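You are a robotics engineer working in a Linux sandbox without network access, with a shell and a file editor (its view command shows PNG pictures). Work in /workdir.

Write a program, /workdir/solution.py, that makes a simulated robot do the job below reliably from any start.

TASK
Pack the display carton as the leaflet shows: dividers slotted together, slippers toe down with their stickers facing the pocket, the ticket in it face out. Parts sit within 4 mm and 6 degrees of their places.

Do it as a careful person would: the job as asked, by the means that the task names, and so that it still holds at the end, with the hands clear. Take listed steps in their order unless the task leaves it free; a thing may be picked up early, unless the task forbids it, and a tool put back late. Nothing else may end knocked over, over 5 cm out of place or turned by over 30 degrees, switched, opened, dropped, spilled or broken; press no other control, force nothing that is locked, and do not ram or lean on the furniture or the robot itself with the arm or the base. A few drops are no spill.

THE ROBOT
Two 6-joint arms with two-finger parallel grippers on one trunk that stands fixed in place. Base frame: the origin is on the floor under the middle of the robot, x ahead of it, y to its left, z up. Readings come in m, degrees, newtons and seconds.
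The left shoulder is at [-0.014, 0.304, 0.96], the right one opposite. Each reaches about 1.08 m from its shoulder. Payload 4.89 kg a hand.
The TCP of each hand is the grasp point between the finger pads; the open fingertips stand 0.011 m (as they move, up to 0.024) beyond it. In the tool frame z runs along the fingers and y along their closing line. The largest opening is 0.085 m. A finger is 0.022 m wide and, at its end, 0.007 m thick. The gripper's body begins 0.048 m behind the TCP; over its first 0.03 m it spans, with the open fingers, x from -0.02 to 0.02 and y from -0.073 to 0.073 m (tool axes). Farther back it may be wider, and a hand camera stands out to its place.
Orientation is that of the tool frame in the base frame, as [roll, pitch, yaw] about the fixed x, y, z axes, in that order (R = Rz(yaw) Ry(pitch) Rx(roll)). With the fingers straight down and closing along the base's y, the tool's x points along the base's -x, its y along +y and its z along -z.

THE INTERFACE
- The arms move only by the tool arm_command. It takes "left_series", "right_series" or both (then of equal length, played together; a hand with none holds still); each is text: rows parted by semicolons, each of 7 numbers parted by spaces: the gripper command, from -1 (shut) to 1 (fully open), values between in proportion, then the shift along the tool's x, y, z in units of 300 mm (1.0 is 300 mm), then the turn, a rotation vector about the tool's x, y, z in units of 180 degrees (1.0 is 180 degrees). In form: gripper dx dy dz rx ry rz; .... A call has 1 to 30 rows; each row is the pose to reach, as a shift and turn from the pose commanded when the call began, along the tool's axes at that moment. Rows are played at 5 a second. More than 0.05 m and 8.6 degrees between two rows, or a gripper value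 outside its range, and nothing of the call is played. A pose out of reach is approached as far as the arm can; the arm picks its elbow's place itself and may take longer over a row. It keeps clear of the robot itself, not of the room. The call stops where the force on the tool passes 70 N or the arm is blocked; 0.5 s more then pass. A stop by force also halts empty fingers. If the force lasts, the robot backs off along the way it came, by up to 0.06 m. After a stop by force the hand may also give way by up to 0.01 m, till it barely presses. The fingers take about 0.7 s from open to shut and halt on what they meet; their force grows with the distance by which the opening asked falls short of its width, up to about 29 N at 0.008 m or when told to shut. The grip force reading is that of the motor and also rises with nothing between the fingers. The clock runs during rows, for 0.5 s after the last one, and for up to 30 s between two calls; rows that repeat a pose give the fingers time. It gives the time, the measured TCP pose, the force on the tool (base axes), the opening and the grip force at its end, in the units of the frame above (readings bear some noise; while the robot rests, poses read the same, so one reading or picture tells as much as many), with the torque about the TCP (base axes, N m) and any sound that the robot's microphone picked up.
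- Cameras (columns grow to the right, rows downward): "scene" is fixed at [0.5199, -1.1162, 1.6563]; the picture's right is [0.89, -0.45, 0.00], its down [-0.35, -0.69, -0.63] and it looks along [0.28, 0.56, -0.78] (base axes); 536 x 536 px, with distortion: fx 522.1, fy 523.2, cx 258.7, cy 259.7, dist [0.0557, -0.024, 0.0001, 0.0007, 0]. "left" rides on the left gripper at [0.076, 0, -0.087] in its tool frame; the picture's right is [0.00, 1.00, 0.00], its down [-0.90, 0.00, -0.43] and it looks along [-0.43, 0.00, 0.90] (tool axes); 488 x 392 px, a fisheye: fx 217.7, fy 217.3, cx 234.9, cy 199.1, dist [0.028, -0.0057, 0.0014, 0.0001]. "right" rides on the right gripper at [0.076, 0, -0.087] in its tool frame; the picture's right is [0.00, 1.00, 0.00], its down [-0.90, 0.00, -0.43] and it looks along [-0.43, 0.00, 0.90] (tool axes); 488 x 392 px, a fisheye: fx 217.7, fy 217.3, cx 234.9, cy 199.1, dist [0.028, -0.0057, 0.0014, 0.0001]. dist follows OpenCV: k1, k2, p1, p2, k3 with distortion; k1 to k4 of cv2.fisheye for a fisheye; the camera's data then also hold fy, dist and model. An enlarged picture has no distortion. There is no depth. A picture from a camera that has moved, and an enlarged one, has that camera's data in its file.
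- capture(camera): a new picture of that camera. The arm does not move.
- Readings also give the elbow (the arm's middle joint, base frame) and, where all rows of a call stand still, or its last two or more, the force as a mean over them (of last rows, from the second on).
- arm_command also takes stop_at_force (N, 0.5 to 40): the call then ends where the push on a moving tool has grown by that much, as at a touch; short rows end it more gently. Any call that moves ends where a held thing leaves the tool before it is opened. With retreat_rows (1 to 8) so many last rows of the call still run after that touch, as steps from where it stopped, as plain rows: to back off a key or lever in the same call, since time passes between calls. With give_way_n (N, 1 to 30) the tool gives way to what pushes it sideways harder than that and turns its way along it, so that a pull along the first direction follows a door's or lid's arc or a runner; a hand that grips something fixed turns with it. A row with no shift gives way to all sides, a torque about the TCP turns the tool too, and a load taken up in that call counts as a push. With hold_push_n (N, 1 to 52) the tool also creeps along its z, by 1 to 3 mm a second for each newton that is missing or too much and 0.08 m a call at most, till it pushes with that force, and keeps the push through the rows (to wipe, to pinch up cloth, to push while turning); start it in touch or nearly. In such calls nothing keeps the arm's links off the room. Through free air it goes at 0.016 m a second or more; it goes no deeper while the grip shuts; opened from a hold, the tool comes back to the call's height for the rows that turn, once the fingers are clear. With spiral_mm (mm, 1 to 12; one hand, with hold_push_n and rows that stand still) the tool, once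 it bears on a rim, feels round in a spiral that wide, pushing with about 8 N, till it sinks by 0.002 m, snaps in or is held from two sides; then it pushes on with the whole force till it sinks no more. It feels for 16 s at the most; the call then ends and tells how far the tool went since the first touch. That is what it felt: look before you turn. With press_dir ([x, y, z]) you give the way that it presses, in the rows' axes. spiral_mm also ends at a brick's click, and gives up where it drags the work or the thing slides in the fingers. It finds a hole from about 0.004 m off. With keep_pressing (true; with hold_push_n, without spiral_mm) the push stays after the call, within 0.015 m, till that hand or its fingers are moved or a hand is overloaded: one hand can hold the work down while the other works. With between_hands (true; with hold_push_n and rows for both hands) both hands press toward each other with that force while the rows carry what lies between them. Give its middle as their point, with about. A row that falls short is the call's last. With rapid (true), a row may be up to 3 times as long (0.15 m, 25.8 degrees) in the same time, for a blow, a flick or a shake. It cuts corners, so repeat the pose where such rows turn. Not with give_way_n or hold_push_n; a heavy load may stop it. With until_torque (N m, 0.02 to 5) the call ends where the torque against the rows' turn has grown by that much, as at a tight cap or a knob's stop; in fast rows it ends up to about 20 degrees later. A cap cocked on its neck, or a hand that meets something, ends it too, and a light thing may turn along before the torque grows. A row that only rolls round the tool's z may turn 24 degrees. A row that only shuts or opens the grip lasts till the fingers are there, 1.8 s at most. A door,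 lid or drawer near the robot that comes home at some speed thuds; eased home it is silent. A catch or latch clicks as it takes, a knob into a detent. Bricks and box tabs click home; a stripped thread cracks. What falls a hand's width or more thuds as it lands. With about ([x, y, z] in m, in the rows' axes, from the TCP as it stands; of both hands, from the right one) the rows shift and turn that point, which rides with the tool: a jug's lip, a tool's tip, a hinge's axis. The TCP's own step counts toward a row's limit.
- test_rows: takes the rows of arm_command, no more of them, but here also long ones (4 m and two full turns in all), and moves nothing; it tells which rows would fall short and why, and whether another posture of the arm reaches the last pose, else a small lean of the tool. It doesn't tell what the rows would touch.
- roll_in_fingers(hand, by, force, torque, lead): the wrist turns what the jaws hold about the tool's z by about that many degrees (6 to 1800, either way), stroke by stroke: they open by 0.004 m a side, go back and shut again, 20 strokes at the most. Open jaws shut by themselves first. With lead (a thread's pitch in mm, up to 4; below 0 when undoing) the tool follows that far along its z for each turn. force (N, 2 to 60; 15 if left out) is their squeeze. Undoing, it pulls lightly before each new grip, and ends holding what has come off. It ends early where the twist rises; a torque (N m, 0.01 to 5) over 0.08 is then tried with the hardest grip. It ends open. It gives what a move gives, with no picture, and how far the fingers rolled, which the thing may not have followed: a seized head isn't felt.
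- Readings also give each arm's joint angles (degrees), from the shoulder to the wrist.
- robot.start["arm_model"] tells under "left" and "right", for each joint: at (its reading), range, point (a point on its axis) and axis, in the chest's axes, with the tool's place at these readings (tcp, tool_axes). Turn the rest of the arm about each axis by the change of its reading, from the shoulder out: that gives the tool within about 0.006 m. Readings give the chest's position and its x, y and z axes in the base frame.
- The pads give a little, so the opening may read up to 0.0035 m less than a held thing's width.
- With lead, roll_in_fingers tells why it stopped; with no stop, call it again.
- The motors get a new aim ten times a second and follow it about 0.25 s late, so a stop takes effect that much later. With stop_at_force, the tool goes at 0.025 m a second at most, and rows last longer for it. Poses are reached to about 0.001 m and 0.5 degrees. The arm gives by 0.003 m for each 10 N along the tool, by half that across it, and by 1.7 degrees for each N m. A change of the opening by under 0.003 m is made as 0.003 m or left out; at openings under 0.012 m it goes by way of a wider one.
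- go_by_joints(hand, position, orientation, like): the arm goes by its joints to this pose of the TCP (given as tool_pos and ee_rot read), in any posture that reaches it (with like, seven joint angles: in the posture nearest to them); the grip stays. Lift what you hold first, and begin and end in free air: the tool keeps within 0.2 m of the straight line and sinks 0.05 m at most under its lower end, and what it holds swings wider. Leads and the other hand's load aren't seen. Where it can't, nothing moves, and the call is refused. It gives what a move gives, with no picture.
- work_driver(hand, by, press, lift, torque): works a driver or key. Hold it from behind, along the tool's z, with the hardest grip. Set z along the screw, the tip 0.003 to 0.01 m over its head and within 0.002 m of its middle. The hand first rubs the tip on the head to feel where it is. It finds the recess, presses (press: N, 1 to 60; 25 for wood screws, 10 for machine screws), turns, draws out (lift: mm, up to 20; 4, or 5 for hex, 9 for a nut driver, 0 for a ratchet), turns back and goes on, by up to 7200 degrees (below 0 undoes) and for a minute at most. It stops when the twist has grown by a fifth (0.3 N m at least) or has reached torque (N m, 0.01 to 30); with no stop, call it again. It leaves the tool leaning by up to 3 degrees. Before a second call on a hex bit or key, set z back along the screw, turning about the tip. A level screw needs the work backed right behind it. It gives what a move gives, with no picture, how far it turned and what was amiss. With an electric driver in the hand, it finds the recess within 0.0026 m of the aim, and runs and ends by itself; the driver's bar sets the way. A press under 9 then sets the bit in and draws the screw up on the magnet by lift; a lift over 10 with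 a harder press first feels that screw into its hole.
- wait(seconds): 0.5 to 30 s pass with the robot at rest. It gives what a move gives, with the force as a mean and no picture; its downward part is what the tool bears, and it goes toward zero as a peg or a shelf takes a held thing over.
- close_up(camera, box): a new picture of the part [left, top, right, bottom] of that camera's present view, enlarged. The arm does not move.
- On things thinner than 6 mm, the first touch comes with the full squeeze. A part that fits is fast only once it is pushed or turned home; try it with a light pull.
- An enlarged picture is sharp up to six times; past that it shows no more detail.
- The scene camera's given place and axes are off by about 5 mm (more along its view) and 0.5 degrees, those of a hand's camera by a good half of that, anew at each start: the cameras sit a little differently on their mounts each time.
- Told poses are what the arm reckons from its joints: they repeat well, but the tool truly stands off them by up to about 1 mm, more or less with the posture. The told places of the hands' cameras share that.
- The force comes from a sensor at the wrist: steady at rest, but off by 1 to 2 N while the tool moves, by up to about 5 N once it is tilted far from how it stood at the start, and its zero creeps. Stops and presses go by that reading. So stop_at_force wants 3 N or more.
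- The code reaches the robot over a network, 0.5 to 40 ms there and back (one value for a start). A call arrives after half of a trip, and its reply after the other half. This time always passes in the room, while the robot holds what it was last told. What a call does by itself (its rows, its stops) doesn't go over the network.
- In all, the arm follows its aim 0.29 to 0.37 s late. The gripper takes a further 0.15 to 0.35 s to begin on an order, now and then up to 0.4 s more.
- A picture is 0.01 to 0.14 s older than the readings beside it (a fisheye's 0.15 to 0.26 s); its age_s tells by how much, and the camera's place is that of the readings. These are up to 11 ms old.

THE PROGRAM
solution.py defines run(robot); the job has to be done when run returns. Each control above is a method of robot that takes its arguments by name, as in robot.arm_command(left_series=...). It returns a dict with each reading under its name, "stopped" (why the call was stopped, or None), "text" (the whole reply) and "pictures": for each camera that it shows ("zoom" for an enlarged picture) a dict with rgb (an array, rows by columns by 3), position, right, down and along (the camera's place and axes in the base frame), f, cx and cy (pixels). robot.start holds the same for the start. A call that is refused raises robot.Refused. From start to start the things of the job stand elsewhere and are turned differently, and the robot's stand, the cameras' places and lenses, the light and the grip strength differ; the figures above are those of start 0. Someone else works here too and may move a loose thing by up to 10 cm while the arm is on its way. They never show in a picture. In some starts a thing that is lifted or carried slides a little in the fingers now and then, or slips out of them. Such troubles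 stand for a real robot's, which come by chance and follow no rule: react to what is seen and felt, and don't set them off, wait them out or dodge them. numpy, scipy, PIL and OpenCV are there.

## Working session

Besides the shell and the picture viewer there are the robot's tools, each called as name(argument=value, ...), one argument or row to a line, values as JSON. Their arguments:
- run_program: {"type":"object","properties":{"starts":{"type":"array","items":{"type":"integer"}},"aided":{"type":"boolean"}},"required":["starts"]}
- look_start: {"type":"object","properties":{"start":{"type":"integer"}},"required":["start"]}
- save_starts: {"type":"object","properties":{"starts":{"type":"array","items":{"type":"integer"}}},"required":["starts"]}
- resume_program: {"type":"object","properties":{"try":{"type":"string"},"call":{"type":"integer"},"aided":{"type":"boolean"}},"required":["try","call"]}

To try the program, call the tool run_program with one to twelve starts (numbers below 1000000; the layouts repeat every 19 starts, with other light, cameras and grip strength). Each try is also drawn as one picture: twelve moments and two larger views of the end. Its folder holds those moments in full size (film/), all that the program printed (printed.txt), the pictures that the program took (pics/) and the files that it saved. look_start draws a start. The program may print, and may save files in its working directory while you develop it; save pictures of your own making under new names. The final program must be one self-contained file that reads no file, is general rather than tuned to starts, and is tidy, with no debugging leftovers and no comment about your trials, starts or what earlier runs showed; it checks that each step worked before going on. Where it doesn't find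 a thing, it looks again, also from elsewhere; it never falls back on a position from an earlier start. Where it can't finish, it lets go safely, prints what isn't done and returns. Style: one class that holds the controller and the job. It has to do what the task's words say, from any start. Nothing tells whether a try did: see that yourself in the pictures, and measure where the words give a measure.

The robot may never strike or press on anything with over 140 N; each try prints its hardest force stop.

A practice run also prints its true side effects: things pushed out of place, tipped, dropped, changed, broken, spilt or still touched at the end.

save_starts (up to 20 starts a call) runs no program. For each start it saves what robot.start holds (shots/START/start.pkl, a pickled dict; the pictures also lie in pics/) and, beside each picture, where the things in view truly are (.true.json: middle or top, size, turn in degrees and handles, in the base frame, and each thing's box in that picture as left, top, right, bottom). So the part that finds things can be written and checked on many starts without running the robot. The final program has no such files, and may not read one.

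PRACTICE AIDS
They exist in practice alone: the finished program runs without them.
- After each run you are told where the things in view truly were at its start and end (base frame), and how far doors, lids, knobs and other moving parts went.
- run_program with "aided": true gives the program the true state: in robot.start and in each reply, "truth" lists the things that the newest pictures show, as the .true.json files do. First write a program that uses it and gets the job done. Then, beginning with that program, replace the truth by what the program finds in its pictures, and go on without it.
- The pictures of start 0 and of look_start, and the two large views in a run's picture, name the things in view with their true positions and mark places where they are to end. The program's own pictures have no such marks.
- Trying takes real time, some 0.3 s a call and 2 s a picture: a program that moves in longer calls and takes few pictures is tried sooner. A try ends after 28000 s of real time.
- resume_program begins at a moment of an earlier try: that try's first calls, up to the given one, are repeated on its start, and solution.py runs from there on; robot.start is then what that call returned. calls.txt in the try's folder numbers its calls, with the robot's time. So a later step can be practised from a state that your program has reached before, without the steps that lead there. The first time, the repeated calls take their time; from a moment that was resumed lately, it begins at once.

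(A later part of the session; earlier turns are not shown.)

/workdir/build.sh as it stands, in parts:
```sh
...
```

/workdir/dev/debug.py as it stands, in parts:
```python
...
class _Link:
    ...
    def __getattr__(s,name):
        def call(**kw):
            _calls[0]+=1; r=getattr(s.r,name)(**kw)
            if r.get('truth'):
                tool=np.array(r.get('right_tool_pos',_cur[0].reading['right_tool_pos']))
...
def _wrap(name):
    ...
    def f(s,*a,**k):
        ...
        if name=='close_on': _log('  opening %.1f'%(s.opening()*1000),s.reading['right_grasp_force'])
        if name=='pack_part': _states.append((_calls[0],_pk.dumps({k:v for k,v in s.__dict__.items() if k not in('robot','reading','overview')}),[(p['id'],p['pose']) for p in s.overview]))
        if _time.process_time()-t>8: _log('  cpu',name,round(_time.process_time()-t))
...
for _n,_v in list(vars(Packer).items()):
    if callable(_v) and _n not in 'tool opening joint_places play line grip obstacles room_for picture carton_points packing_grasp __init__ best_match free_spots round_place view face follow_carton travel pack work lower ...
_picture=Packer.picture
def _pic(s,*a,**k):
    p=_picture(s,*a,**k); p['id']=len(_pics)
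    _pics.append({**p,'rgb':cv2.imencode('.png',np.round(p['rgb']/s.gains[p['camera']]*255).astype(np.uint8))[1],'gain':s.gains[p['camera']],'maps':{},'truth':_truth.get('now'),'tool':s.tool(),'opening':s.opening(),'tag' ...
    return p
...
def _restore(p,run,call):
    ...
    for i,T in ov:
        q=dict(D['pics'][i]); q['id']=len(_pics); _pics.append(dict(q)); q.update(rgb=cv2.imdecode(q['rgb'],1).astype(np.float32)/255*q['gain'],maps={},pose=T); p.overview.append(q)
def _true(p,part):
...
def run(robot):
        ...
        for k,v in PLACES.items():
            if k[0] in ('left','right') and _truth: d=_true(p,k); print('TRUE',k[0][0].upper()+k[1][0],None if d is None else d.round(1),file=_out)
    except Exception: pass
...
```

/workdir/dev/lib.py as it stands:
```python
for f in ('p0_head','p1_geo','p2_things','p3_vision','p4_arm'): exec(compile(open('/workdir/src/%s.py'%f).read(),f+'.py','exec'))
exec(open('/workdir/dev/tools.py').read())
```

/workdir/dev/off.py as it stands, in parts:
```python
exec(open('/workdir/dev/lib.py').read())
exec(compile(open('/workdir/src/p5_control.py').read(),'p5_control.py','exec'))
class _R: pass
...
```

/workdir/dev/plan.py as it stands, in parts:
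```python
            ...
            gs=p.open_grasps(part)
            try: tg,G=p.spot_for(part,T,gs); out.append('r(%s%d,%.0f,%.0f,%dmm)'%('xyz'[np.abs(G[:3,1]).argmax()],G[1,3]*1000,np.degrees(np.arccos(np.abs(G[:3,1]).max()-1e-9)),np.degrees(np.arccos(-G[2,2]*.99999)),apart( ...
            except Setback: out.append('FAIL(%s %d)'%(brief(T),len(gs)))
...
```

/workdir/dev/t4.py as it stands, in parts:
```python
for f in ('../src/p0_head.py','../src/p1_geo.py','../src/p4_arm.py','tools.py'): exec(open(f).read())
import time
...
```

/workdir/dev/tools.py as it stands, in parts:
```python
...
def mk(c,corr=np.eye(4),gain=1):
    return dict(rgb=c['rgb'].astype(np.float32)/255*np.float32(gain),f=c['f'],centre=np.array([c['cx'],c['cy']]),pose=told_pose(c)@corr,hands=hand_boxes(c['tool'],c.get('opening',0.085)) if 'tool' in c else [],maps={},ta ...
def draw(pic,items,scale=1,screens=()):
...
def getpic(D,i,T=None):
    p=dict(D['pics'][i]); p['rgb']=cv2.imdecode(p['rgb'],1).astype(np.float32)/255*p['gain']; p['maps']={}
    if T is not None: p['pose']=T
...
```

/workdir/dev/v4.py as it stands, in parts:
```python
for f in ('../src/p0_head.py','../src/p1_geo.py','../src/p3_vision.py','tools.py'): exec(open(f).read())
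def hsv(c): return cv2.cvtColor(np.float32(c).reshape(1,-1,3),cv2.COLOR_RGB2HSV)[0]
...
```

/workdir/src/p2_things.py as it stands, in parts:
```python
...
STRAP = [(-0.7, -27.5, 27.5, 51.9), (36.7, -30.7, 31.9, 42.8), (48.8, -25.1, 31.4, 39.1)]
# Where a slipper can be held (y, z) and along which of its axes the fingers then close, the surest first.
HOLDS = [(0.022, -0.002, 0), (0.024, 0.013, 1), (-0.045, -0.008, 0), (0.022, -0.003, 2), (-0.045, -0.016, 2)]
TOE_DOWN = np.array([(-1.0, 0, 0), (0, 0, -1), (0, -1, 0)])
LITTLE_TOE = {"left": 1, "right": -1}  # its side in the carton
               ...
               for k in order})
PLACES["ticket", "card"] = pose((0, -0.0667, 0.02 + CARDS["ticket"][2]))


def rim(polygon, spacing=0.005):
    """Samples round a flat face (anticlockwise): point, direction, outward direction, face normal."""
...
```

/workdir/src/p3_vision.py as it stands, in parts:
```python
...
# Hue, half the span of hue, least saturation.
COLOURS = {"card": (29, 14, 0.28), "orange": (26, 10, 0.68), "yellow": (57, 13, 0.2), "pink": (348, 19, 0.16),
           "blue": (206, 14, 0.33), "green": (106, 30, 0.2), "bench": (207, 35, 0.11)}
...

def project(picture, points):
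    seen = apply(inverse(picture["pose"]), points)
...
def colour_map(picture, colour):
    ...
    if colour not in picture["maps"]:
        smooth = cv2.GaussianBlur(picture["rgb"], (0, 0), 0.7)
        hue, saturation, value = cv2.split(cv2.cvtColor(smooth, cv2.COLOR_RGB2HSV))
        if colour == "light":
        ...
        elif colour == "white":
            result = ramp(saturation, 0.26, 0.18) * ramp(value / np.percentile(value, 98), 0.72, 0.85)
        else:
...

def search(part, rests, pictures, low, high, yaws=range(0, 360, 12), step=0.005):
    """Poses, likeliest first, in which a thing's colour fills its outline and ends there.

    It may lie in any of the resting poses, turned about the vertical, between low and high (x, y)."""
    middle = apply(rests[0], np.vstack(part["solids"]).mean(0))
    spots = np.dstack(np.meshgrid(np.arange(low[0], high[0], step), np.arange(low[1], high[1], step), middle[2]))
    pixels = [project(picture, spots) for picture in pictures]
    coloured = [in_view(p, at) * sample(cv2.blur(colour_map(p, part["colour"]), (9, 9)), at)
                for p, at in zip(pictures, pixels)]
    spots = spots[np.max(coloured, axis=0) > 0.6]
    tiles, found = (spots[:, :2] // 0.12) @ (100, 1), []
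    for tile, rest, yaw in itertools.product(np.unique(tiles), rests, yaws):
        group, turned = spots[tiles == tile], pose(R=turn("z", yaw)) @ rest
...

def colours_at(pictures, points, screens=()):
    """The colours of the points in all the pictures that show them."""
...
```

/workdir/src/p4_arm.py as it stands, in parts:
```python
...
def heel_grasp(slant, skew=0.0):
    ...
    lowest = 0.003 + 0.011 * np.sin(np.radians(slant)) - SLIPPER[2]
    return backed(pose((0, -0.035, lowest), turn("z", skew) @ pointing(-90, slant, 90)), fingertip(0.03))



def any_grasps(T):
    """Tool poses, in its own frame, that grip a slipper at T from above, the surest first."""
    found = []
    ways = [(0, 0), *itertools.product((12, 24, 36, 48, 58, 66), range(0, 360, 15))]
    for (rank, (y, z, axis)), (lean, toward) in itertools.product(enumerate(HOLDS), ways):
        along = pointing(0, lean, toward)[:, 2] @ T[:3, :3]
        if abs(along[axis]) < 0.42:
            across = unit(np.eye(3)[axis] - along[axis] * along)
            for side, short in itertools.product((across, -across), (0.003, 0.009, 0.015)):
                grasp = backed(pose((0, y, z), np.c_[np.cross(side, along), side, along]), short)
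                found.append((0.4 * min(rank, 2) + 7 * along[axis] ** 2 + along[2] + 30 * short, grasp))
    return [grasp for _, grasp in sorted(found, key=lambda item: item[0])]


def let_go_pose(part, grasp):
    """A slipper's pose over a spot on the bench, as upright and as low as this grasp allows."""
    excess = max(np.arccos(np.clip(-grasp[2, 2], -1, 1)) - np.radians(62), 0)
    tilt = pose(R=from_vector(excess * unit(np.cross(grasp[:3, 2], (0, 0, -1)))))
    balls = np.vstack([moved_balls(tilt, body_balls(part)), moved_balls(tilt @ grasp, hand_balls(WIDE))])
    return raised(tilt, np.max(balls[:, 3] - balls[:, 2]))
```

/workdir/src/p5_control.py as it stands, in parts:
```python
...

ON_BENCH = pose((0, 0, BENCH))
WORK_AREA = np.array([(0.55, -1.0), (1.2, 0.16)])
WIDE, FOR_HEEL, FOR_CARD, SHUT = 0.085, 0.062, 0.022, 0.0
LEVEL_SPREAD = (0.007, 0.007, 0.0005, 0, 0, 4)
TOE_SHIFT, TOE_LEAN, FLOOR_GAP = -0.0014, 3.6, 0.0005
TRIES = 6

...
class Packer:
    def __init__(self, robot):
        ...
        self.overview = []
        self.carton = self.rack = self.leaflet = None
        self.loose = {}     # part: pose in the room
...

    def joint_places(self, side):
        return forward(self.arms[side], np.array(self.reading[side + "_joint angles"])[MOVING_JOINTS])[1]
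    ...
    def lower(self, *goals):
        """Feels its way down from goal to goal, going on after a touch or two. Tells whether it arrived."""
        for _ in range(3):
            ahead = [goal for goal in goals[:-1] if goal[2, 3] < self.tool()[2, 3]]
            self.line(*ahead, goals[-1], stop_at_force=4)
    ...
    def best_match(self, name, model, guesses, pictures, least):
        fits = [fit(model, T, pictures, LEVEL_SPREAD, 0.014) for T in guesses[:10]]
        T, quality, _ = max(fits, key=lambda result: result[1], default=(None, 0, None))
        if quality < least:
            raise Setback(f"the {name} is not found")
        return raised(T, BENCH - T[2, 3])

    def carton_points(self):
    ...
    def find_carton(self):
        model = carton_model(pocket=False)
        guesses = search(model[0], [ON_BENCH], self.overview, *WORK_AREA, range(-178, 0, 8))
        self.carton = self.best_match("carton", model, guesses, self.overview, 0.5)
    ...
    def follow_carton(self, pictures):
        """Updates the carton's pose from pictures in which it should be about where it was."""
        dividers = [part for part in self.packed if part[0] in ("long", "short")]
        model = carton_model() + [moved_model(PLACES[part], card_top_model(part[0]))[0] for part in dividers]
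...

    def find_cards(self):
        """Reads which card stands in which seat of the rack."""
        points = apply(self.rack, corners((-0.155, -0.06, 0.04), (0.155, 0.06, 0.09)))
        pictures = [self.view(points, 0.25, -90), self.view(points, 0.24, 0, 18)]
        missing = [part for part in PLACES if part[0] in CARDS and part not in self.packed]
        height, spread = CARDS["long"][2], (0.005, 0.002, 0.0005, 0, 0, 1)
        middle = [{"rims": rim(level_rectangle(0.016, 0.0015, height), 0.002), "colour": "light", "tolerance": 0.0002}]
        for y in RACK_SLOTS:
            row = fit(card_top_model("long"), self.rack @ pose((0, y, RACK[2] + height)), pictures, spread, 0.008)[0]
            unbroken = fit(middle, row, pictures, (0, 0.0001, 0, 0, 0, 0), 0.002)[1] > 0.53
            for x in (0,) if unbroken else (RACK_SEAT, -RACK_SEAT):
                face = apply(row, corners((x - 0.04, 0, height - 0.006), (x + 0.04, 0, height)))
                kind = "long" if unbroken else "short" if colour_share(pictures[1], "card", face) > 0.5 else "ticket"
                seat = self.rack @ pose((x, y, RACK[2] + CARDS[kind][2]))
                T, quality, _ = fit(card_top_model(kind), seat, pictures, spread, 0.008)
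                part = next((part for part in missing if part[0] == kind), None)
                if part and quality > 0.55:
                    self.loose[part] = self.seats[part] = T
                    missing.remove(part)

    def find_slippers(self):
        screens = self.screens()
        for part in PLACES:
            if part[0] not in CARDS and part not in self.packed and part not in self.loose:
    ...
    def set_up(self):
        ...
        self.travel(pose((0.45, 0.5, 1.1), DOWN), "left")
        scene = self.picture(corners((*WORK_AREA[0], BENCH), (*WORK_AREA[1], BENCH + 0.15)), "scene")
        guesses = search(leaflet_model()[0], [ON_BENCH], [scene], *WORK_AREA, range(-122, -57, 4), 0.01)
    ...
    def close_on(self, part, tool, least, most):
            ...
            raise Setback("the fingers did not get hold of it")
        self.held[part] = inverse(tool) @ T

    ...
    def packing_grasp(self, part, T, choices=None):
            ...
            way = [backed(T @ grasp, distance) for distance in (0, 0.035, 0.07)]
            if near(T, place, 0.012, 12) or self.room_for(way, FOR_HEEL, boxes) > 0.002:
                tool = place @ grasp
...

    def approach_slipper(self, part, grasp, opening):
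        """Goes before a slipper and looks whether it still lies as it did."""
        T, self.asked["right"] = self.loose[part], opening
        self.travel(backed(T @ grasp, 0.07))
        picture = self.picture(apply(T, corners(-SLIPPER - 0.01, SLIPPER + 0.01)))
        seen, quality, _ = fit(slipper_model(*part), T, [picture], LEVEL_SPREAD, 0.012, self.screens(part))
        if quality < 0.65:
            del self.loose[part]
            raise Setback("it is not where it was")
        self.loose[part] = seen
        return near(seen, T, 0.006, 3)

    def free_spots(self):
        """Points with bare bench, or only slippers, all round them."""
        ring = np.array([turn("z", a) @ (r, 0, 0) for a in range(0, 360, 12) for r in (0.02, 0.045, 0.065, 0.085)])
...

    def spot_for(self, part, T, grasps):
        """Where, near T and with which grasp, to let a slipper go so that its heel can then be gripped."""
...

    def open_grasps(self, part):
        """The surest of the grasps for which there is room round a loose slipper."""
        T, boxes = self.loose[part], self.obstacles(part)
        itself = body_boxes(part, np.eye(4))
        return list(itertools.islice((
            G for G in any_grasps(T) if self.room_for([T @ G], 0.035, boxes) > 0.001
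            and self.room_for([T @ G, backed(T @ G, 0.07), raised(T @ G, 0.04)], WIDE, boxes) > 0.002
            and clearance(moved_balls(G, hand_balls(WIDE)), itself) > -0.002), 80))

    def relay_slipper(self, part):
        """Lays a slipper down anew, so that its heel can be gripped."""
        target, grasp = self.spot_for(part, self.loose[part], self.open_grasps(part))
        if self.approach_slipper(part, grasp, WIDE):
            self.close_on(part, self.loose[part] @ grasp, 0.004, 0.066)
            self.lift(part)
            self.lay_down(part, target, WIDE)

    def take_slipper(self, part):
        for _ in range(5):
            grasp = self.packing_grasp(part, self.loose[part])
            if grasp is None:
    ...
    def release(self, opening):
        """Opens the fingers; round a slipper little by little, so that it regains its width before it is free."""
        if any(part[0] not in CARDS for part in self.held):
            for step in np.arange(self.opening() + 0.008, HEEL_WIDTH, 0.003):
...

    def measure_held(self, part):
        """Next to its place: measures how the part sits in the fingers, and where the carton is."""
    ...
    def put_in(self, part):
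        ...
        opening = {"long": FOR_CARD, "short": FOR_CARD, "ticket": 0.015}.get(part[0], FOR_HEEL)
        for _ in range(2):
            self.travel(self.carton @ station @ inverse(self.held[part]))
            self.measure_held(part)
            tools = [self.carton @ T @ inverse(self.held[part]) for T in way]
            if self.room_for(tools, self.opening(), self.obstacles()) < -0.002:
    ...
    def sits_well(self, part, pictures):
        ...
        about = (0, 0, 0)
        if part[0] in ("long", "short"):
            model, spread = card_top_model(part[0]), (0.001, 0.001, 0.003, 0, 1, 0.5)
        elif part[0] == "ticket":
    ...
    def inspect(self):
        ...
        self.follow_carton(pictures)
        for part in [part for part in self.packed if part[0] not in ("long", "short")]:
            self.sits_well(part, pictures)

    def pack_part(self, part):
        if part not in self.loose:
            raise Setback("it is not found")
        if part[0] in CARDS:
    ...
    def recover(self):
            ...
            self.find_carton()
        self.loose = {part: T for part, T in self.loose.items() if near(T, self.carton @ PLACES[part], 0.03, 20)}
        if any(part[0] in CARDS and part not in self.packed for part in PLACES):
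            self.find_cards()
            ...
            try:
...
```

```bash
cd /workdir && cp -r src dev/src_021 && cat > dev/e.py <<'E'
from ed import F
f=F('src/p2_things.py')
f.rep('''# Where a slipper can be held (y, z) and along which of its axes the fingers then close, the surest first.
HOLDS = [(0.022, -0.002, 0), (0.024, 0.013, 1), (-0.045, -0.008, 0), (0.022, -0.003, 2), (-0.045, -0.016, 2)]
''','''# Holds on a slipper, the surest first: y, z, the axis along which the fingers close, and how wide they open.
HOLDS = [(0.022, -0.002, 0, 0.085), (0.024, 0.013, 1, 0.085), (-0.045, -0.012, 0, 0.08), (0.022, -0.003, 2, 0.085),
         (-0.055, -0.016, 2, 0.04)]
''')
f.rep('''PLACES["ticket", "card"] = pose((0, -0.0667, 0.02 + CARDS["ticket"][2]))
''','''PLACES["ticket", "card"] = pose((0, -0.0667, 0.02 + CARDS["ticket"][2]))
SLIPPERS = [part for part in PLACES if part[0] not in CARDS]
DIVIDERS = [part for part in PLACES if part[0] in ("long", "short")]
''').save()

f=F('src/p3_vision.py')
f.rep('''def project(picture, points):''','''def balanced(rgb, gains):
    """Applies the gains. A channel that was cut off at the top is taken to be the strongest."""
    cut, rgb = ramp(rgb, 0.95, 0.99), rgb * gains
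    return rgb + cut * (np.max(rgb * (1.1 - 0.1 * cut), axis=2, keepdims=True) - rgb)


def project(picture, points):''')
f.rep('''def colours_at(pictures''','''def coloured_body(pictures, colour, low, high, step, known):
    """The largest clump of points that have a colour in all pictures that show them past the known boxes."""
    grid = np.stack(np.meshgrid(*(np.arange(a, b, step) for a, b in zip(low, high)), indexing="ij"), -1)
    points = grid.reshape(len(grid), -1, 3)
    seen = np.array([shown(picture, points, known) for picture in pictures])
    fits = np.array([sample(colour_map(picture, colour), project(picture, points)) > 0.5 for picture in pictures])
    solid = np.all(fits | ~seen, axis=0) & (seen.sum(0) >= len(pictures) // 2)
    clumps, count = ndimage.label(ndimage.binary_opening(solid.reshape(grid.shape[:3]), np.ones((2, 2, 2))))
    return grid[clumps == np.bincount(clumps.ravel())[1:].argmax() + 1] if count else None


def poses_along(points):
    """Poses in the middle of a clump of points, with y either way along it and rolled all round."""
    axes = np.linalg.eigh(np.cov(points.T))[1]
    lying = pose(points.mean(0), np.c_[axes[:, 1], axes[:, 2], np.cross(axes[:, 1], axes[:, 2])])
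    return [lying @ pose(R=turn("yz", (roll, flip))) for flip in (0, 180) for roll in range(0, 360, 30)]


def colours_at(pictures''').save()

f=F('src/p4_arm.py')
f.rep('fingertip(0.03))\n\n\n\n','fingertip(0.03))\n\n\n')
f.fn('any_grasps','''
def any_grasps(T):
    """Tool poses (in its own frame) and openings that grip a slipper at T from above, the surest first."""
    found, up = [], T[2, :3]
    ways = [(0, 0), *itertools.product((12, 24, 36, 48, 58, 66), range(0, 360, 15))]
    for (rank, (y, z, axis, opening)), (lean, toward) in itertools.product(enumerate(HOLDS), ways):
        along = pointing(0, lean, toward)[:, 2] @ T[:3, :3]
        square, level = unit(np.eye(3)[axis] - along[axis] * along), unit(np.cross(along, up))
        lines = [square, level] if lean and abs(square @ level) < 0.99 else [square]
        for across, short in itertools.product(lines, (0.003, 0.009, 0.015)):
            askew, slope = 1 - across[axis] ** 2, abs(across @ up - across[axis] * up[axis])
            if askew < (0.52 if rank == 2 else 0.18) and slope < (0.13 if rank == 2 else 0.42):
                doubt = 0.4 * min(rank, 2) + 7 * askew + along[2] + 30 * short
                found += [(doubt, backed(pose((0, y, z), np.c_[np.cross(side, along), side, along]), short), opening)
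                          for side in (across, -across)]
    return [item[1:] for item in sorted(found, key=lambda item: item[0])]


def squared_up(T):
    """A part's pose in the hand once the pads have turned its nearest axis onto their closing line."""
    axis = T[:3, np.abs(T[1, :3]).argmax()]
    swing = unit(np.cross(axis * np.sign(axis[1]), (0, 1, 0))) * np.arccos(min(abs(axis[1]), 1))
    return pose(R=from_vector(swing)) @ T
''').save()

f=F('src/p5_control.py')
f.rep('''WIDE, FOR_HEEL, FOR_CARD, SHUT = 0.085, 0.062, 0.022, 0.0
LEVEL_SPREAD = (0.007, 0.007, 0.0005, 0, 0, 4)
TOE_SHIFT, TOE_LEAN, FLOOR_GAP = -0.0014, 3.6, 0.0005
''','''WIDE, FOR_HEEL, FOR_CARD, SHUT = 0.085, 0.058, 0.022, 0.0
LEVEL_SPREAD, FREE_SPREAD = (0.007, 0.007, 0.0005, 0, 0, 4), (0.006, 0.008, 0.006, 8, 12, 6)
TOE_SHIFT, TOE_LEAN, FLOOR_GAP = 0.0016, 2.7, 0.0018
''')
f.fn('joint_places','')
f.fn('picture','''
    def arm_boxes(self, tool):
        """What the robot hides from a camera with its right hand at this pose."""
        arm = self.arms["right"]
        joints = joints_for(arm, tool, 0)
        links = [] if joints is None else link_balls(forward(arm, joints)[1])
        return (hand_boxes(tool, self.opening()) + hand_boxes(self.tool("left"), self.opening("left"))
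                + [(pose(ball[:3]), -ball[3], ball[3]) for ball in links])

    def picture(self, points, camera="right"):
        """An enlarged picture of the part of a camera's view that holds the points."""
        lens = self.lenses[camera]
        eye = told_pose(lens) if camera == "scene" else self.tool(camera) @ HAND_CAMERA
        box = box_around(lens, apply(inverse(eye @ self.mounts[camera]), points))
        shot = self.robot.close_up(camera=camera, box=box)["pictures"]["zoom"]
        rgb = shot["rgb"].astype(np.float32) / 255
        if camera not in self.gains:
            self.gains[camera] = white_balance(rgb)
        return {"camera": camera, "rgb": balanced(rgb, self.gains[camera]), "maps": {},
                "pose": told_pose(shot) @ self.mounts[camera], "f": shot["f"],
                "centre": np.array([shot["cx"], shot["cy"]]), "hands": self.arm_boxes(self.tool())}
''')
f.rep("self.carton = self.rack = self.leaflet = None","self.scene = self.carton = self.rack = self.leaflet = None")
f.rep('''        dividers = [part for part in self.packed if part[0] in ("long", "short")]''','''        dividers = [part for part in DIVIDERS if part in self.packed]''')
f.fn('find_cards','''
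    def find_cards(self):
        """Reads which card stands in which seat of the rack."""
        points = apply(self.rack, corners((-0.155, -0.06, 0.04), (0.155, 0.06, 0.09)))
        pictures = [self.view(points, 0.25, -90), self.view(points, 0.24, 0, 18)]
        missing = [part for part in PLACES if part[0] in CARDS and part not in self.packed]
        height, spread = CARDS["long"][2], (0.005, 0.002, 0.0005, 0, 0, 1)
        middle = [{"rims": rim(level_rectangle(0.016, 0.0015, height), 0.002), "colour": "light", "tolerance": 0.0002}]
        rows = {y: fit(card_top_model("long"), self.rack @ pose((0, y, RACK[2] + height)), pictures, spread, 0.008)
                for y in RACK_SLOTS}
        unbroken = max(rows, key=lambda y: rows[y][1] + fit(middle, rows[y][0], pictures, (0,) * 6, 0.002)[1])
        for y, (row, _, _) in rows.items():
            for x in (0,) if y == unbroken and DIVIDERS[0] in missing else (RACK_SEAT, -RACK_SEAT):
                face = apply(row, corners((x - 0.04, 0, height - 0.006), (x + 0.04, 0, height)))
                red, _, blue = colours_at(pictures[1:], face).sum(0)
                kind = "long" if x == 0 else "short" if blue < 0.76 * red else "ticket"
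                seat = self.rack @ pose((x, y, RACK[2] + CARDS[kind][2]))
                T, quality, _ = fit(card_top_model(kind), seat, pictures, spread, 0.008)
                part = next((part for part in missing if part[0] == kind), None)
                if part and quality > 0.55:
                    self.loose[part] = self.seats[part] = T
                    missing.remove(part)
''')
f.fn('find_slippers','''
    def lost_slippers(self):
        return [part for part in SLIPPERS if part not in self.packed and part not in self.loose]

    def see_again(self, part, pictures):
        """Updates the pose of a loose slipper, or forgets it where the pictures no longer show it there."""
        seen, quality, _ = fit(slipper_model(*part), self.loose.pop(part), pictures, LEVEL_SPREAD, 0.012, self.screens())
        if quality > 0.6:
            self.loose[part] = seen
        return part in self.loose

    def find_slippers(self):
        """Finds the slippers that lie on their soles. Where a sticker is hidden, the shape tells the foot."""
        for part in [part for part in SLIPPERS if part in self.loose]:
            self.see_again(part, self.overview)
        screens, matches = self.screens(), []
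        for part in self.lost_slippers():
            model = slipper_model(*part)
            for guess in search(model[0], raised(ON_BENCH, SLIPPER[2]), self.overview, *WORK_AREA)[:12]:
                T, quality, _ = fit(model, guess, self.overview, LEVEL_SPREAD, 0.014, screens)
                foot = read_sticker(T, self.overview, screens)
                if quality > 0.68 and foot in (part[0], None):
                    matches.append((quality + (foot is not None), part, T))
        for _, part, T in sorted(matches, key=lambda match: -match[0]):
            if part not in self.loose and all(apart(T, other)[0] > 0.035 for other in self.loose.values()):
                self.loose[part] = T

    def find_fallen(self, part):
        """Looks from all sides for a slipper that may lie any way up, or on something."""
        known = [(T, np.subtract(low, 0.004), np.add(high, 0.004)) for T, low, high in self.obstacles("bench")]
        body = coloured_body(self.overview, part[1], (*WORK_AREA[0], BENCH), (*WORK_AREA[1], BENCH + 0.16), 0.01, known)
        if body is not None:
            points = corners(*[(*(body.mean(0)[:2] + side), BENCH + 0.08 + side * 0.7) for side in (-0.12, 0.12)])
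            pictures = [self.view(points, 0.27, spin, lean) for spin, lean in ((0, 30), (80, 0), (0, -15), (-80, 0))]
            body = coloured_body(pictures, part[1], points[0], points[-1], 0.004, known)
        if body is not None:
            model, screens = slipper_model(*part), self.screens()
            fits = [fit(model, T, pictures, FREE_SPREAD, 0.025, screens) for T in poses_along(body)]
            fits = [fit(model, T, pictures, FREE_SPREAD, 0.01, screens) for T, _, _ in best_first(fits)[:4]]
            T, quality, _ = best_first(fits)[0]
            if quality > 0.6:
                self.loose[part] = T
''')
f.rep('''        fits = [fit(model, T, pictures, LEVEL_SPREAD, 0.014) for T in guesses[:10]]
        T, quality, _ = max(fits, key=lambda result: result[1], default=(None, 0, None))
        if quality < least:
            raise Setback(f"the {name} is not found")
        return raised(T, BENCH - T[2, 3])
''','''        for T, quality, _ in best_first(fit(model, T, pictures, LEVEL_SPREAD, 0.014) for T in guesses[:10]):
            if quality > least:
                return raised(T, BENCH - T[2, 3])
        raise Setback(f"the {name} is not found")
''')
f.t=f.t.replace('[ON_BENCH]','ON_BENCH')
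f.rep('''        scene = self.picture(corners((*WORK_AREA[0], BENCH)''','''        scene = self.scene = self.picture(corners((*WORK_AREA[0], BENCH)''')
f.rep("self.held[part] = inverse(tool) @ T","self.held[part] = squared_up(inverse(tool) @ T)")
f.rep("if near(T, place, 0.012, 12) or self.room_for(way, FOR_HEEL, boxes) > 0.002:","if self.room_for(way, FOR_HEEL, boxes) > (-0.003 if self.in_carton(T) else 0.002):")
f.fn('approach_slipper','''
    def approach_slipper(self, part, grasp, opening):
        """Goes before a slipper, and tells whether it is the one meant and still lies as it did."""
        T, self.asked["right"] = self.loose[part], opening
        self.travel(backed(T @ grasp, 0.07))
        pictures = [self.picture(apply(T, corners(-SLIPPER - 0.01, SLIPPER + 0.01)))]
        if not self.see_again(part, pictures):
            raise Setback("it is not where it was")
        named = (read_sticker(self.loose[part], pictures) or part[0], part[1])
        if named != part and named not in self.packed:
            self.loose[named] = self.loose.pop(part)
            raise Setback("this is the other one of the pair")
        return near(self.loose[part], T, 0.006, 3)
''')
f.fn('spot_for','''
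    def spot_for(self, part, T, holds):
        """Where near T to let a slipper go so that its heel can then be gripped, and from which of these holds."""
        others = self.obstacles(part, "bench")
        chances = [(let_go_pose(part, inverse(held)), inverse(held)) for held in holds]
        spots = [pose(spot, turn("z", yaw)) for spot in self.free_spots() for yaw in range(-180, 1, 20) if holds]
        for spot in sorted(spots, key=lambda spot: apart(T, spot) @ (1, 0.0005)):
            lying = raised(spot, SLIPPER[2])
            if (clearance(moved_balls(lying, body_balls(part)), others) > 0.02
                    and self.packing_grasp(part, lying, 1) is not None):
                for choice, (above, grasp) in enumerate(chances):
                    tool = spot @ above @ grasp
                    if self.room_for([tool, backed(tool, 0.07), raised(tool, 0.04)], WIDE, others) > 0.008:
                        return spot @ above, choice
        raise Setback("there is no way to grip it")
''')
f.fn('lift','''
    def in_carton(self, T):
        return bool(np.all(np.abs(apply(inverse(self.carton), T[:3, 3]))[:2] < CARTON[:2] + 0.02))

    def lift(self, part):
        height = 0.105 if part[0] in CARDS or self.in_carton(self.tool()) else 0.04
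        if self.line(raised(self.tool(), height), pace=0.02):
            raise Setback("it did not come up")
''')
f.fn('open_grasps','''
    def open_grasps(self, part):
        """The surest of the grasps, with their openings, for which there is room round a loose slipper."""
        T, boxes, itself = self.loose[part], self.obstacles(part), body_boxes(part, np.eye(4))
        return list(itertools.islice((
            (G, opening) for G, opening in any_grasps(T) if self.room_for([T @ G], 0.03, boxes) > 0.001
            and self.room_for([T @ G, backed(T @ G, 0.07), raised(T @ G, 0.04)], opening, boxes) > 0.002
            and clearance(moved_balls(G, hand_balls(opening)), itself) > -0.002), 80))
''')
f.fn('relay_slipper','''
    def relay_slipper(self, part):
        """Lays a slipper down anew, so that its heel can be gripped."""
        grasps = self.open_grasps(part)
        target, choice = self.spot_for(part, self.loose[part], [squared_up(inverse(grasp)) for grasp, _ in grasps])
        grasp, opening = grasps[choice]
        if self.approach_slipper(part, grasp, opening):
            self.close_on(part, self.loose[part] @ grasp, 0.004, 0.066)
            self.lift(part)
            self.lay_down(part, target, WIDE)
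''')
f.rep("if any(part[0] not in CARDS for part in self.held):","if any(part in SLIPPERS for part in self.held):")
f.fn('measure_held','''
    def showing_poses(self, part, station):
        """Tool poses at the station in which the scene camera sees the held part, the least turned first."""
        boxes, tool, found = self.obstacles(), station @ inverse(self.held[part]), []
        for angles in itertools.product((0, 18, -18), (0, 18, -18), (0, 30, -30, 60, -60)):
            lifted = tool[:3, 3] + (0, 0, 0.04 * any(angles))
            turned = pose(lifted, turn("xyz", angles) @ tool[:3, :3])
            T = turned @ self.held[part]
            balls = moved_balls(T, body_balls(part))
            if not any(angles) or min(self.room_for([turned], self.opening(), boxes), clearance(balls, boxes)) > 0.015:
                sight = shown({**self.scene, "hands": self.arm_boxes(turned)}, balls[:, :3], boxes).mean() / 0.7
                facing = abs(unit(apply(inverse(T), self.scene["pose"][:3, 3]))[1]) / 0.2 if part[0] in CARDS else 1
                found.append((min(sight, 1) * min(facing, 1) - 0.004 * np.linalg.norm(angles), turned))
        return [turned for _, turned in sorted(found, key=lambda item: -item[0])]

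    def measure_held(self, part):
        """Measures how the part sits in the fingers. Gives the pictures taken, or None where they don't tell."""
        T, half = self.tool() @ self.held[part], CARDS.get(part[0], SLIPPER) + 0.012
        points, opening = apply(T, corners(-half, half)), self.round_place(part)
        pictures = [self.picture(np.vstack([points, opening]), "scene"), self.picture(opening)]
        if part[0] in CARDS:
            model, spread = card_model(part[0]), (0.004, 0.0005, 0.005, 0.5, 3, 0.5)
        else:
            pictures.append(self.picture(points))
            model, spread = slipper_model(*part, self.opening() / HEEL_WIDTH), (0.001, 0.004, 0.004, 3, 2, 3, 0.03)
        fits = []
        for swing in (0, 10, -10, 20, -20, 30, -30, 40, -40):
            guess = self.tool() @ pose(R=turn("y", swing)) @ self.held[part]
            fits.append(fit(model, guess, pictures, spread, 0.018, about=inverse(self.held[part])[:3, 3]))
            if fits[-1][1] > 0.8:
                break
        T, quality, _ = best_first(fits)[0]
        if quality < 0.6:
            return None
        self.held[part] = inverse(self.tool()) @ T
        return pictures[:2]

    def line_up(self, part, station):
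        """Next to its place: measures how the held part sits in the fingers, and where the carton is."""
        for tool in self.showing_poses(part, self.carton @ station)[:3]:
            self.travel(tool)
            pictures = self.measure_held(part)
            if pictures:
                break
        else:
            raise Setback("it does not sit in the fingers as it should")
        if not near(self.tool() @ self.held[part], self.carton @ station, 0.025, 10):
            self.travel(self.carton @ station @ inverse(self.held[part]))
            pictures[1] = self.picture(self.round_place(part))
        self.follow_carton(pictures)
''')
f.rep('''            self.travel(self.carton @ station @ inverse(self.held[part]))
            self.measure_held(part)
''','''            self.line_up(part, station)
''')
f.rep('''        for _ in range(2):
            self.line_up''','''        for _ in range(3):
            self.line_up''')
f.rep('''        if part[0] in ("long", "short"):
            model, spread = card_top''','''        if part in DIVIDERS:
            model, spread = card_top''')
f.rep('''if part[0] not in ("long", "short")]:
            self.sits''','''if part not in DIVIDERS]:
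            self.sits''')
f.rep('''        if part not in self.loose:
            raise Setback("it is not found")''','''        if part in self.lost_slippers():
            self.find_fallen(part)
        if part not in self.loose:
            raise Setback("it is not found")''')
f.rep('''        self.loose = {part: T for part, T in self.loose.items() if near(T, self.carton @ PLACES[part], 0.03, 20)}
''','''        self.loose = {part: T for part, T in self.loose.items() if part in SLIPPERS or self.in_carton(T)}
''')
f.rep('''(tries[part] < TRIES or part[0] in ("long", "short"))]''','''(tries[part] < TRIES or part in DIVIDERS)]''')
f.rep('''                if unsure:
                    self.recover()''','''                if unsure or part not in self.loose:
                    self.recover()''')
f.save()
f=F('src/p3_vision.py')
f.rep('def search(part, rests,','''def best_first(fits):
    return sorted(fits, key=lambda result: -result[1])


def search(part, rest,''').rep("It may lie in any of the resting poses, turned","It lies in its resting pose, turned").rep("apply(rests[0],","apply(rest,").rep("for tile, rest, yaw in itertools.product(np.unique(tiles), rests, yaws):","for tile, yaw in itertools.product(np.unique(tiles), yaws):").save()
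f=F('dev/debug.py')
f.rep("np.round(p['rgb']/s.gains[p['camera']]*255).astype(np.uint8)","_truth['raw']").rep("            if r.get('truth'):","            if name=='close_up': _truth['raw']=r['pictures']['zoom']['rgb']\n            if r.get('truth'):")
f.rep("and _truth: d=","and 'now' in _truth: d=").rep("'tool opening joint_places","'tool opening arm_boxes lost_slippers in_carton showing_poses see_again").rep("('robot','reading','overview')}","('robot','reading','overview','scene')}|{'scene':{**s.scene,'rgb':np.zeros(s.scene['rgb'].shape[:2],bool),'maps':{}}}").save()
f=F('dev/debug.py'); f.rep("q.update(rgb=cv2.imdecode(q['rgb'],1).astype(np.float32)/255*q['gain']","q.update(rgb=balanced(cv2.imdecode(q['rgb'],1).astype(np.float32)/255,q['gain'])").save()
F('dev/tools.py').rep("cv2.imdecode(p['rgb'],1).astype(np.float32)/255*p['gain']","balanced(cv2.imdecode(p['rgb'],1).astype(np.float32)/255,p['gain'])").save()
F('dev/plan.py').rep("tg,G=p.spot_for(part,T,gs);","tg,G=p.spot_for(part,T,[squared_up(inverse(g)) for g,_ in gs]); G=gs[G][0];").save()
E
(cd dev; python3 e.py) && ./build.sh dev/debug.py && time python3 dev/plan.py
```

```text
1391 solution.py
0 38 45 45 r(y24,12,24,66mm) 45 r(x22,0,0,18mm) 45 45 1s
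1 45 45 38 r(y23,1,36,85mm) 45 45 31 r(y24,9,36,73mm) 2s
2 45 45 45 45 45 r(y23,1,12,14mm) 45 45 1s
3 45 38 31 45 45 r(x22,0,0,12mm) 45 r(y27,21,36,111mm) 1s
4 r(x22,0,0,6mm) 45 45 45 45 45 45 r(y24,1,12,22mm) 1s
5 45 45 45 r(y24,9,12,58mm) 45 45 45 r(y24,13,36,65mm) 1s
6 45 38 45 r(y24,0,24,46mm) 45 45 45 45 1s
7 r(x22,0,0,12mm) 45 r(x22,0,0,9mm) r(y24,4,12,53mm) 45 45 45 r(x-51,39,36,132mm) 2s
8 45 45 45 r(y24,0,24,58mm) 45 45 45 45 1s
9 31 45 45 45 45 r(x22,0,0,41mm) 45 45 1s
10 r(x22,0,0,10mm) 45 45 r(y23,3,24,55mm) 45 38 45 r(y23,0,24,76mm) 2s
11 31 r(x21,1,12,19mm) 45 r(y23,3,24,35mm) 45 r(x20,9,12,28mm) 45 r(x21,5,12,10mm) 2s
12 45 45 r(y24,0,0,48mm) r(y23,1,12,14mm) 45 r(y24,0,0,47mm) 38 r(x20,10,12,85mm) 3s
13 r(x22,0,0,43mm) 45 45 r(y29,23,36,138mm) 45 45 45 45 2s
14 45 45 r(x22,0,0,18mm) 45 45 45 45 45 1s
15 45 r(x22,0,0,23mm) r(x22,0,0,25mm) 45 45 45 45 45 1s
16 45 45 45 45 45 r(x22,0,0,12mm) 45 45 1s
17 r(x22,0,0,35mm) 45 45 r(y24,18,24,75mm) 45 45 45 45 1s
18 45 38 45 r(y23,0,12,32mm) 45 45 45 45 1s
real	0m24.351s
user	0m24.354s
sys	0m0.144s
```

```bash
cd /workdir && cat > dev/e.py <<'E'
from ed import F
f=F('src/p5_control.py')
f.rep('''        missing = [part for part in PLACES if part[0] in CARDS and part not in self.packed]
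        height''','''        missing = [part for part in self.lost() if part[0] in CARDS]
        height''')
f.fn('lost_slippers','')
f.rep('''    def find_cards(self):''','''    def lost(self, parts=PLACES):
        return [part for part in parts if part not in self.packed and part not in self.loose]

    def find_cards(self):''')
f.t=f.t.replace('self.lost_slippers()','self.lost(SLIPPERS)')
f.rep("if any(part[0] in CARDS and part not in self.packed for part in PLACES):","if any(part[0] in CARDS for part in self.lost()):")
f.fn('work','''
    def hands_clear(self):
        self.empty_hand()
        self.asked["right"] = WIDE
        self.travel(pose((0.5, -0.45, 1.1), DOWN))

    def insist(self, step):
        """Tries a step up to three times, and tells whether it worked."""
        for _ in range(3):
            try:
                step()
                return True
            except (Setback, self.robot.Refused) as setback:
                print(setback)
        return False

    def work(self):
        if self.insist(self.set_up):
            self.pack()
        if not self.insist(self.hands_clear):
            print("The right hand could not be drawn back.")
        missing = [" ".join(part) for part in PLACES if part not in self.packed]
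        print("Not packed: " + ", ".join(missing) if missing else "The carton is packed.")
''').save()
F('dev/debug.py').rep('lost_slippers','lost insist').save()
E
(cd dev; python3 e.py) && ./build.sh dev/debug.py && cat > dev/t.py <<'E'
exec(open('/workdir/dev/off.py').read())
for run in ('021_start3','021_start8','021_start6'):
    p=packer(run,0); old=dict(p.loose); p.loose={k:v for k,v in old.items() if k[0] in CARDS}; t=time.time(); p.find_slippers()
    print(run,round(time.time()-t),p.lost(SLIPPERS),[(k,brief(v)) for k,v in p.loose.items() if k not in old or not near(v,old[k],.003,3)])
    p.scene=getpic(p.D,0); p.scene['pose']=p.scene['pose']@p.mounts['scene']; part=('ticket','card'); p.held={part:inverse(pose((0,0,.05),pointing(0)))}; p.reading['right_opening']=.003;p.reading['left_tool_pos']=[.45,.5,1.1]
    t=time.time(); S=p.carton@p.way_in(part)[0]; P=p.showing_poses(part,S); print(round(time.time()-t,1),[np.degrees(to_vector((T@p.held[part]@inverse(S))[:3,:3])).round() for T in P[:3]])
E
python3 dev/t.py
```

```text
1405 solution.py
021_start3 8 [('left', 'pink')] [(('right', 'green'), '[1042.3 -763.9  766.4] 82.6')]
0.2 [array([0., 0., 0.]), array([ 0., 18., -0.]), array([-18.,  -0.,   0.])]
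021_start8 9 [('left', 'pink'), ('right', 'yellow'), ('right', 'green')] [(('right', 'pink'), '[ 942.  -239.5  766.4] -102.1'), (('left', 'yellow'), '[989.8 -97.3 765.9] 179.2')]
0.1 [array([0., 0., 0.]), array([  0., -18.,   0.]), array([-18.,   0.,  -0.])]
021_start6 8 [] []
0.2 [array([-18.,   0.,  -0.]), array([-18.,  18.,   3.]), array([-18.,   5., -30.])]
```

```bash
cd /workdir && cat > dev/t.py <<'E'
exec(open('/workdir/dev/off.py').read())
ims=[];lab=[]
for run,parts in (('021_start3',['left pink']),('021_start8',['left pink','right yellow','right green'])):
    p=packer(run,0); p.loose={k:v for k,v in p.loose.items() if k[0] in CARDS}
    tr={t['name']:t for c,n,ts in p.D['truth'][:12] for t in ts}
    for n in parts:
        t=tr[n+' toddler slipper']; T=pose(t['centre'],turn('z',t['yaw'])); part=tuple(n.split()); m=slipper_model(*part)
        T,q,_=fit(m,T,p.overview,LEVEL_SPREAD,0.014,p.screens())
        g=search(m[0], raised(ON_BENCH, SLIPPER[2]), p.overview, *WORK_AREA)
        print(n,brief(T),round(q,2),read_sticker(T,p.overview,p.screens()),[k for k,G in enumerate(g) if near(G,T,.012,12)],len(g),np.median(colours_at(p.overview,apply(T,sticker_ring(.8))),0))
        for pic in p.overview:
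            c=project(pic,T[:3,3])
            if in_view(pic,c):
                for im in (draw(pic,[(m,T)],1.4,p.screens()),cv2.resize((colour_map(pic,part[1])*255).astype(np.uint8),None,fx=1.4,fy=1.4)): ims.append(cv2.getRectSubPix(im,(200,200),tuple(map(float,c*1.4)))); lab.append(n)
sheet(ims,6,labels=lab)
E
python3 dev/t.py
```

```text
left pink [ 753.4 -781.8  766.2] 5.6 0.95 left [18] 31 [0.98 0.39 0.38]
left pink [ 771.5 -874.1  766. ] -79.3 1.0 left [] 40 [0.8  0.37 0.36]
right yellow [ 708.9 -729.7  766.2] 6.7 0.97 right [] 50 [0.43 0.51 0.85]
right green [ 807.2 -715.1  766. ] -4.0 0.87 right [] 32 [0.36 0.48 0.81]
```

View /workdir/dev/a.png

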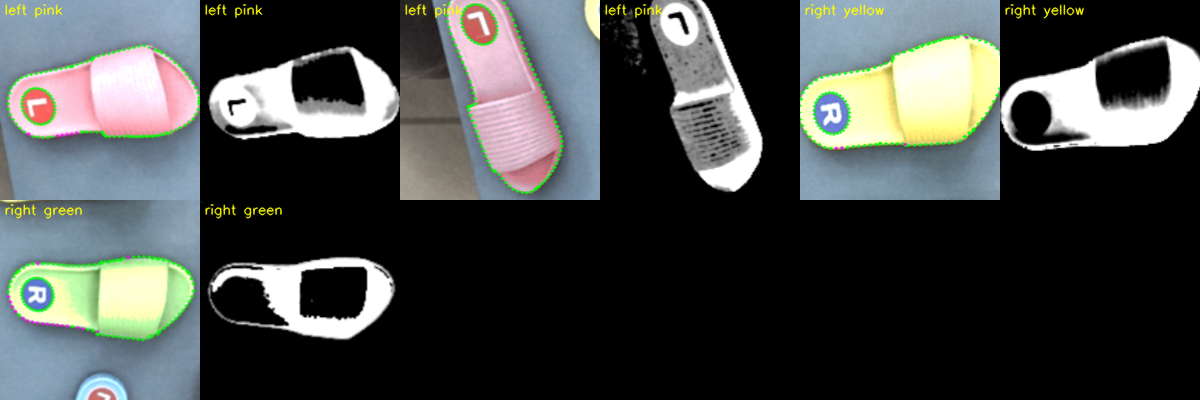

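```bash
cd /workdir && cat > dev/e.py <<'E'
from ed import F
f=F('src/p3_vision.py')
f.fn('balanced','''
def unclipped(picture, hue):
    """The picture with its overexposed channels raised a little, as they would be on a thing of this hue."""
    typical = cv2.cvtColor(np.float32([[(hue, 0.35, 1)]]), cv2.COLOR_HSV2RGB)
    rgb = picture["rgb"]
    wanted = np.max(rgb / typical, axis=2, keepdims=True) * typical
    return rgb + picture["overexposed"] * np.minimum(wanted - rgb, 0.22 * rgb)
''')
f.rep('''        smooth = cv2.GaussianBlur(picture["rgb"], (0, 0), 0.7)
''','''        rgb = unclipped(picture, COLOURS[colour][0]) if colour in COLOURS else picture["rgb"]
        smooth = cv2.GaussianBlur(rgb, (0, 0), 0.7)
''')
f.rep('''            result = ramp(saturation, 0.26, 0.18) * ramp(''','''            result = ramp(saturation - picture["overexposed"].max(2) / 10, 0.26, 0.18)
            result *= ramp(''')
f.rep('"pink": (348, 19, 0.16)','"pink": (346, 21, 0.14)')
f.rep('(9, 9)), at)','(21, 21)), at)').rep('np.max(coloured, axis=0) > 0.6','np.max(coloured, axis=0) > 0.5').save()
f=F('src/p5_control.py')
f.rep('''"rgb": balanced(rgb, self.gains[camera]), "maps": {},
                "pose": told_pose(shot) @ self.mounts[camera], "f": shot["f"],
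''','''"rgb": rgb * self.gains[camera], "overexposed": ramp(rgb, 0.94, 0.98),
                "pose": told_pose(shot) @ self.mounts[camera], "f": shot["f"], "maps": {},
''').save()
F('dev/debug.py').rep("q.update(rgb=balanced(cv2.imdecode(q['rgb'],1).astype(np.float32)/255,q['gain'])","raw=cv2.imdecode(q['rgb'],1).astype(np.float32)/255; q.update(rgb=raw*q['gain'],overexposed=ramp(raw,.94,.98)").rep("_pics.append({**p,","_pics.append({**p,'overexposed':0,").rep("{**s.scene,","{**s.scene,'overexposed':0,").save()
F('dev/tools.py').rep("p['rgb']=balanced(cv2.imdecode(p['rgb'],1).astype(np.float32)/255,p['gain'])","raw=cv2.imdecode(p['rgb'],1).astype(np.float32)/255; p['rgb']=raw*p['gain']; p['overexposed']=ramp(raw,.94,.98)").rep("return dict(rgb=","return dict(overexposed=ramp(c['rgb'].astype(np.float32)/255,.94,.98),rgb=").save()
E
(cd dev; python3 e.py) && python3 dev/t.py; cat > dev/fs.py <<'E'
exec(open('/workdir/dev/off.py').read())
for run in sorted(sum([glob.glob('/workdir/runs/%s*/log.pkl'%a) for a in sys.argv[1:]],[])):
    p=packer(run,0); old=dict(p.loose); p.loose={}; p.packed={}
    fs=[f for f in p.D['fits'] if f['name']=='find_cards']; pics=[getpic(p.D,*a) for a in fs[0]['pics']]; p.view=lambda *a: pics.pop(0); p.find_cards()
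    t=time.time(); p.find_slippers()
    print(run.split('/')[-2],round(time.time()-t),p.lost(),[(k,brief(v)) for k,v in p.loose.items() if k[0]!='long' and (k not in old or not near(v,old[k],.003,3))])
E
python3 dev/fs.py 021
```

```text
left pink [ 753.4 -781.8  766.2] 5.6 0.99 left [0, 2] 86 [0.97 0.39 0.38]
left pink [ 771.5 -874.   766.1] -79.3 1.0 left [1, 2] 85 [0.79 0.37 0.36]
right yellow [ 709.2 -729.9  766. ] 6.5 0.5 right [] 35 [0.43 0.51 0.85]
right green [ 807.1 -715.   765.9] -4.1 0.96 right [0, 3] 112 [0.36 0.48 0.81]
021_start3 10 [] [(('left', 'pink'), '[ 753.4 -781.8  766.2] 5.6'), (('right', 'green'), '[1042.3 -763.9  766.4] 82.6')]
021_start4 10 [] []
021_start6 9 [] []
021_start7 10 [] []
021_start8 10 [('right', 'yellow')] [(('short', 'divider 1'), '[ 742.8 -547.9  786.3] -90.2'), (('short', 'divider 2'), '[ 743.4 -394.2  786.4] -90.2'), (('ticket', 'card'), '[ 698.  -547.4  789.3] -90.2'), (('short', 'divider 3'), '[ 698.5 -393.8  786.3] -90.2'), (('left', 'pink'), '[ 771.5 -874.1  766.1] -79.4'), (('right', 'pink'), '[ 941.9 -239.5  766.4] -102.0'), (('left', 'yellow'), '[989.9 -97.2 766. ] 179.4')]
021_start9 9 [] []
```

View /workdir/dev/a.png

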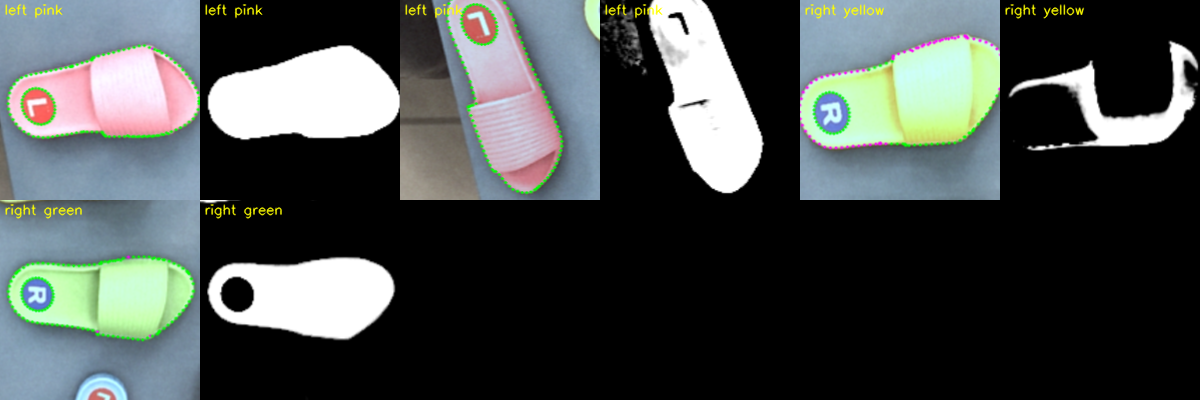

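```bash
cd /workdir && cat > dev/e.py <<'E'
from ed import F
F('src/p3_vision.py').rep('''    wanted = np.max(rgb / typical, axis=2, keepdims=True) * typical
    return rgb + picture["overexposed"] * np.minimum(wanted - rgb, 0.22 * rgb)
''','''    wanted = np.max(rgb / np.maximum(typical, 0.87), axis=2, keepdims=True) * typical
    return rgb + picture["overexposed"] * np.maximum(wanted - rgb, 0)
''').save()
E
(cd dev; python3 e.py) && python3 dev/t.py; python3 dev/fs.py 021_start8 021_start3 | cut -c1-40; ./build.sh dev/debug.py
```

```text
left pink [ 753.4 -781.8  766.2] 5.6 0.99 left [0, 2] 59 [0.97 0.39 0.38]
left pink [ 771.5 -874.1  766.1] -79.3 1.0 left [1, 2] 84 [0.79 0.37 0.36]
right yellow [ 708.9 -729.7  766.2] 6.7 0.97 right [23, 42] 53 [0.43 0.51 0.85]
right green [ 807.1 -715.   765.9] -4.1 0.96 right [0, 2] 93 [0.36 0.48 0.81]
021_start3 9 [] [(('left', 'pink'), '[ 7
021_start8 10 [('right', 'yellow')] [(('
1409 solution.py
```

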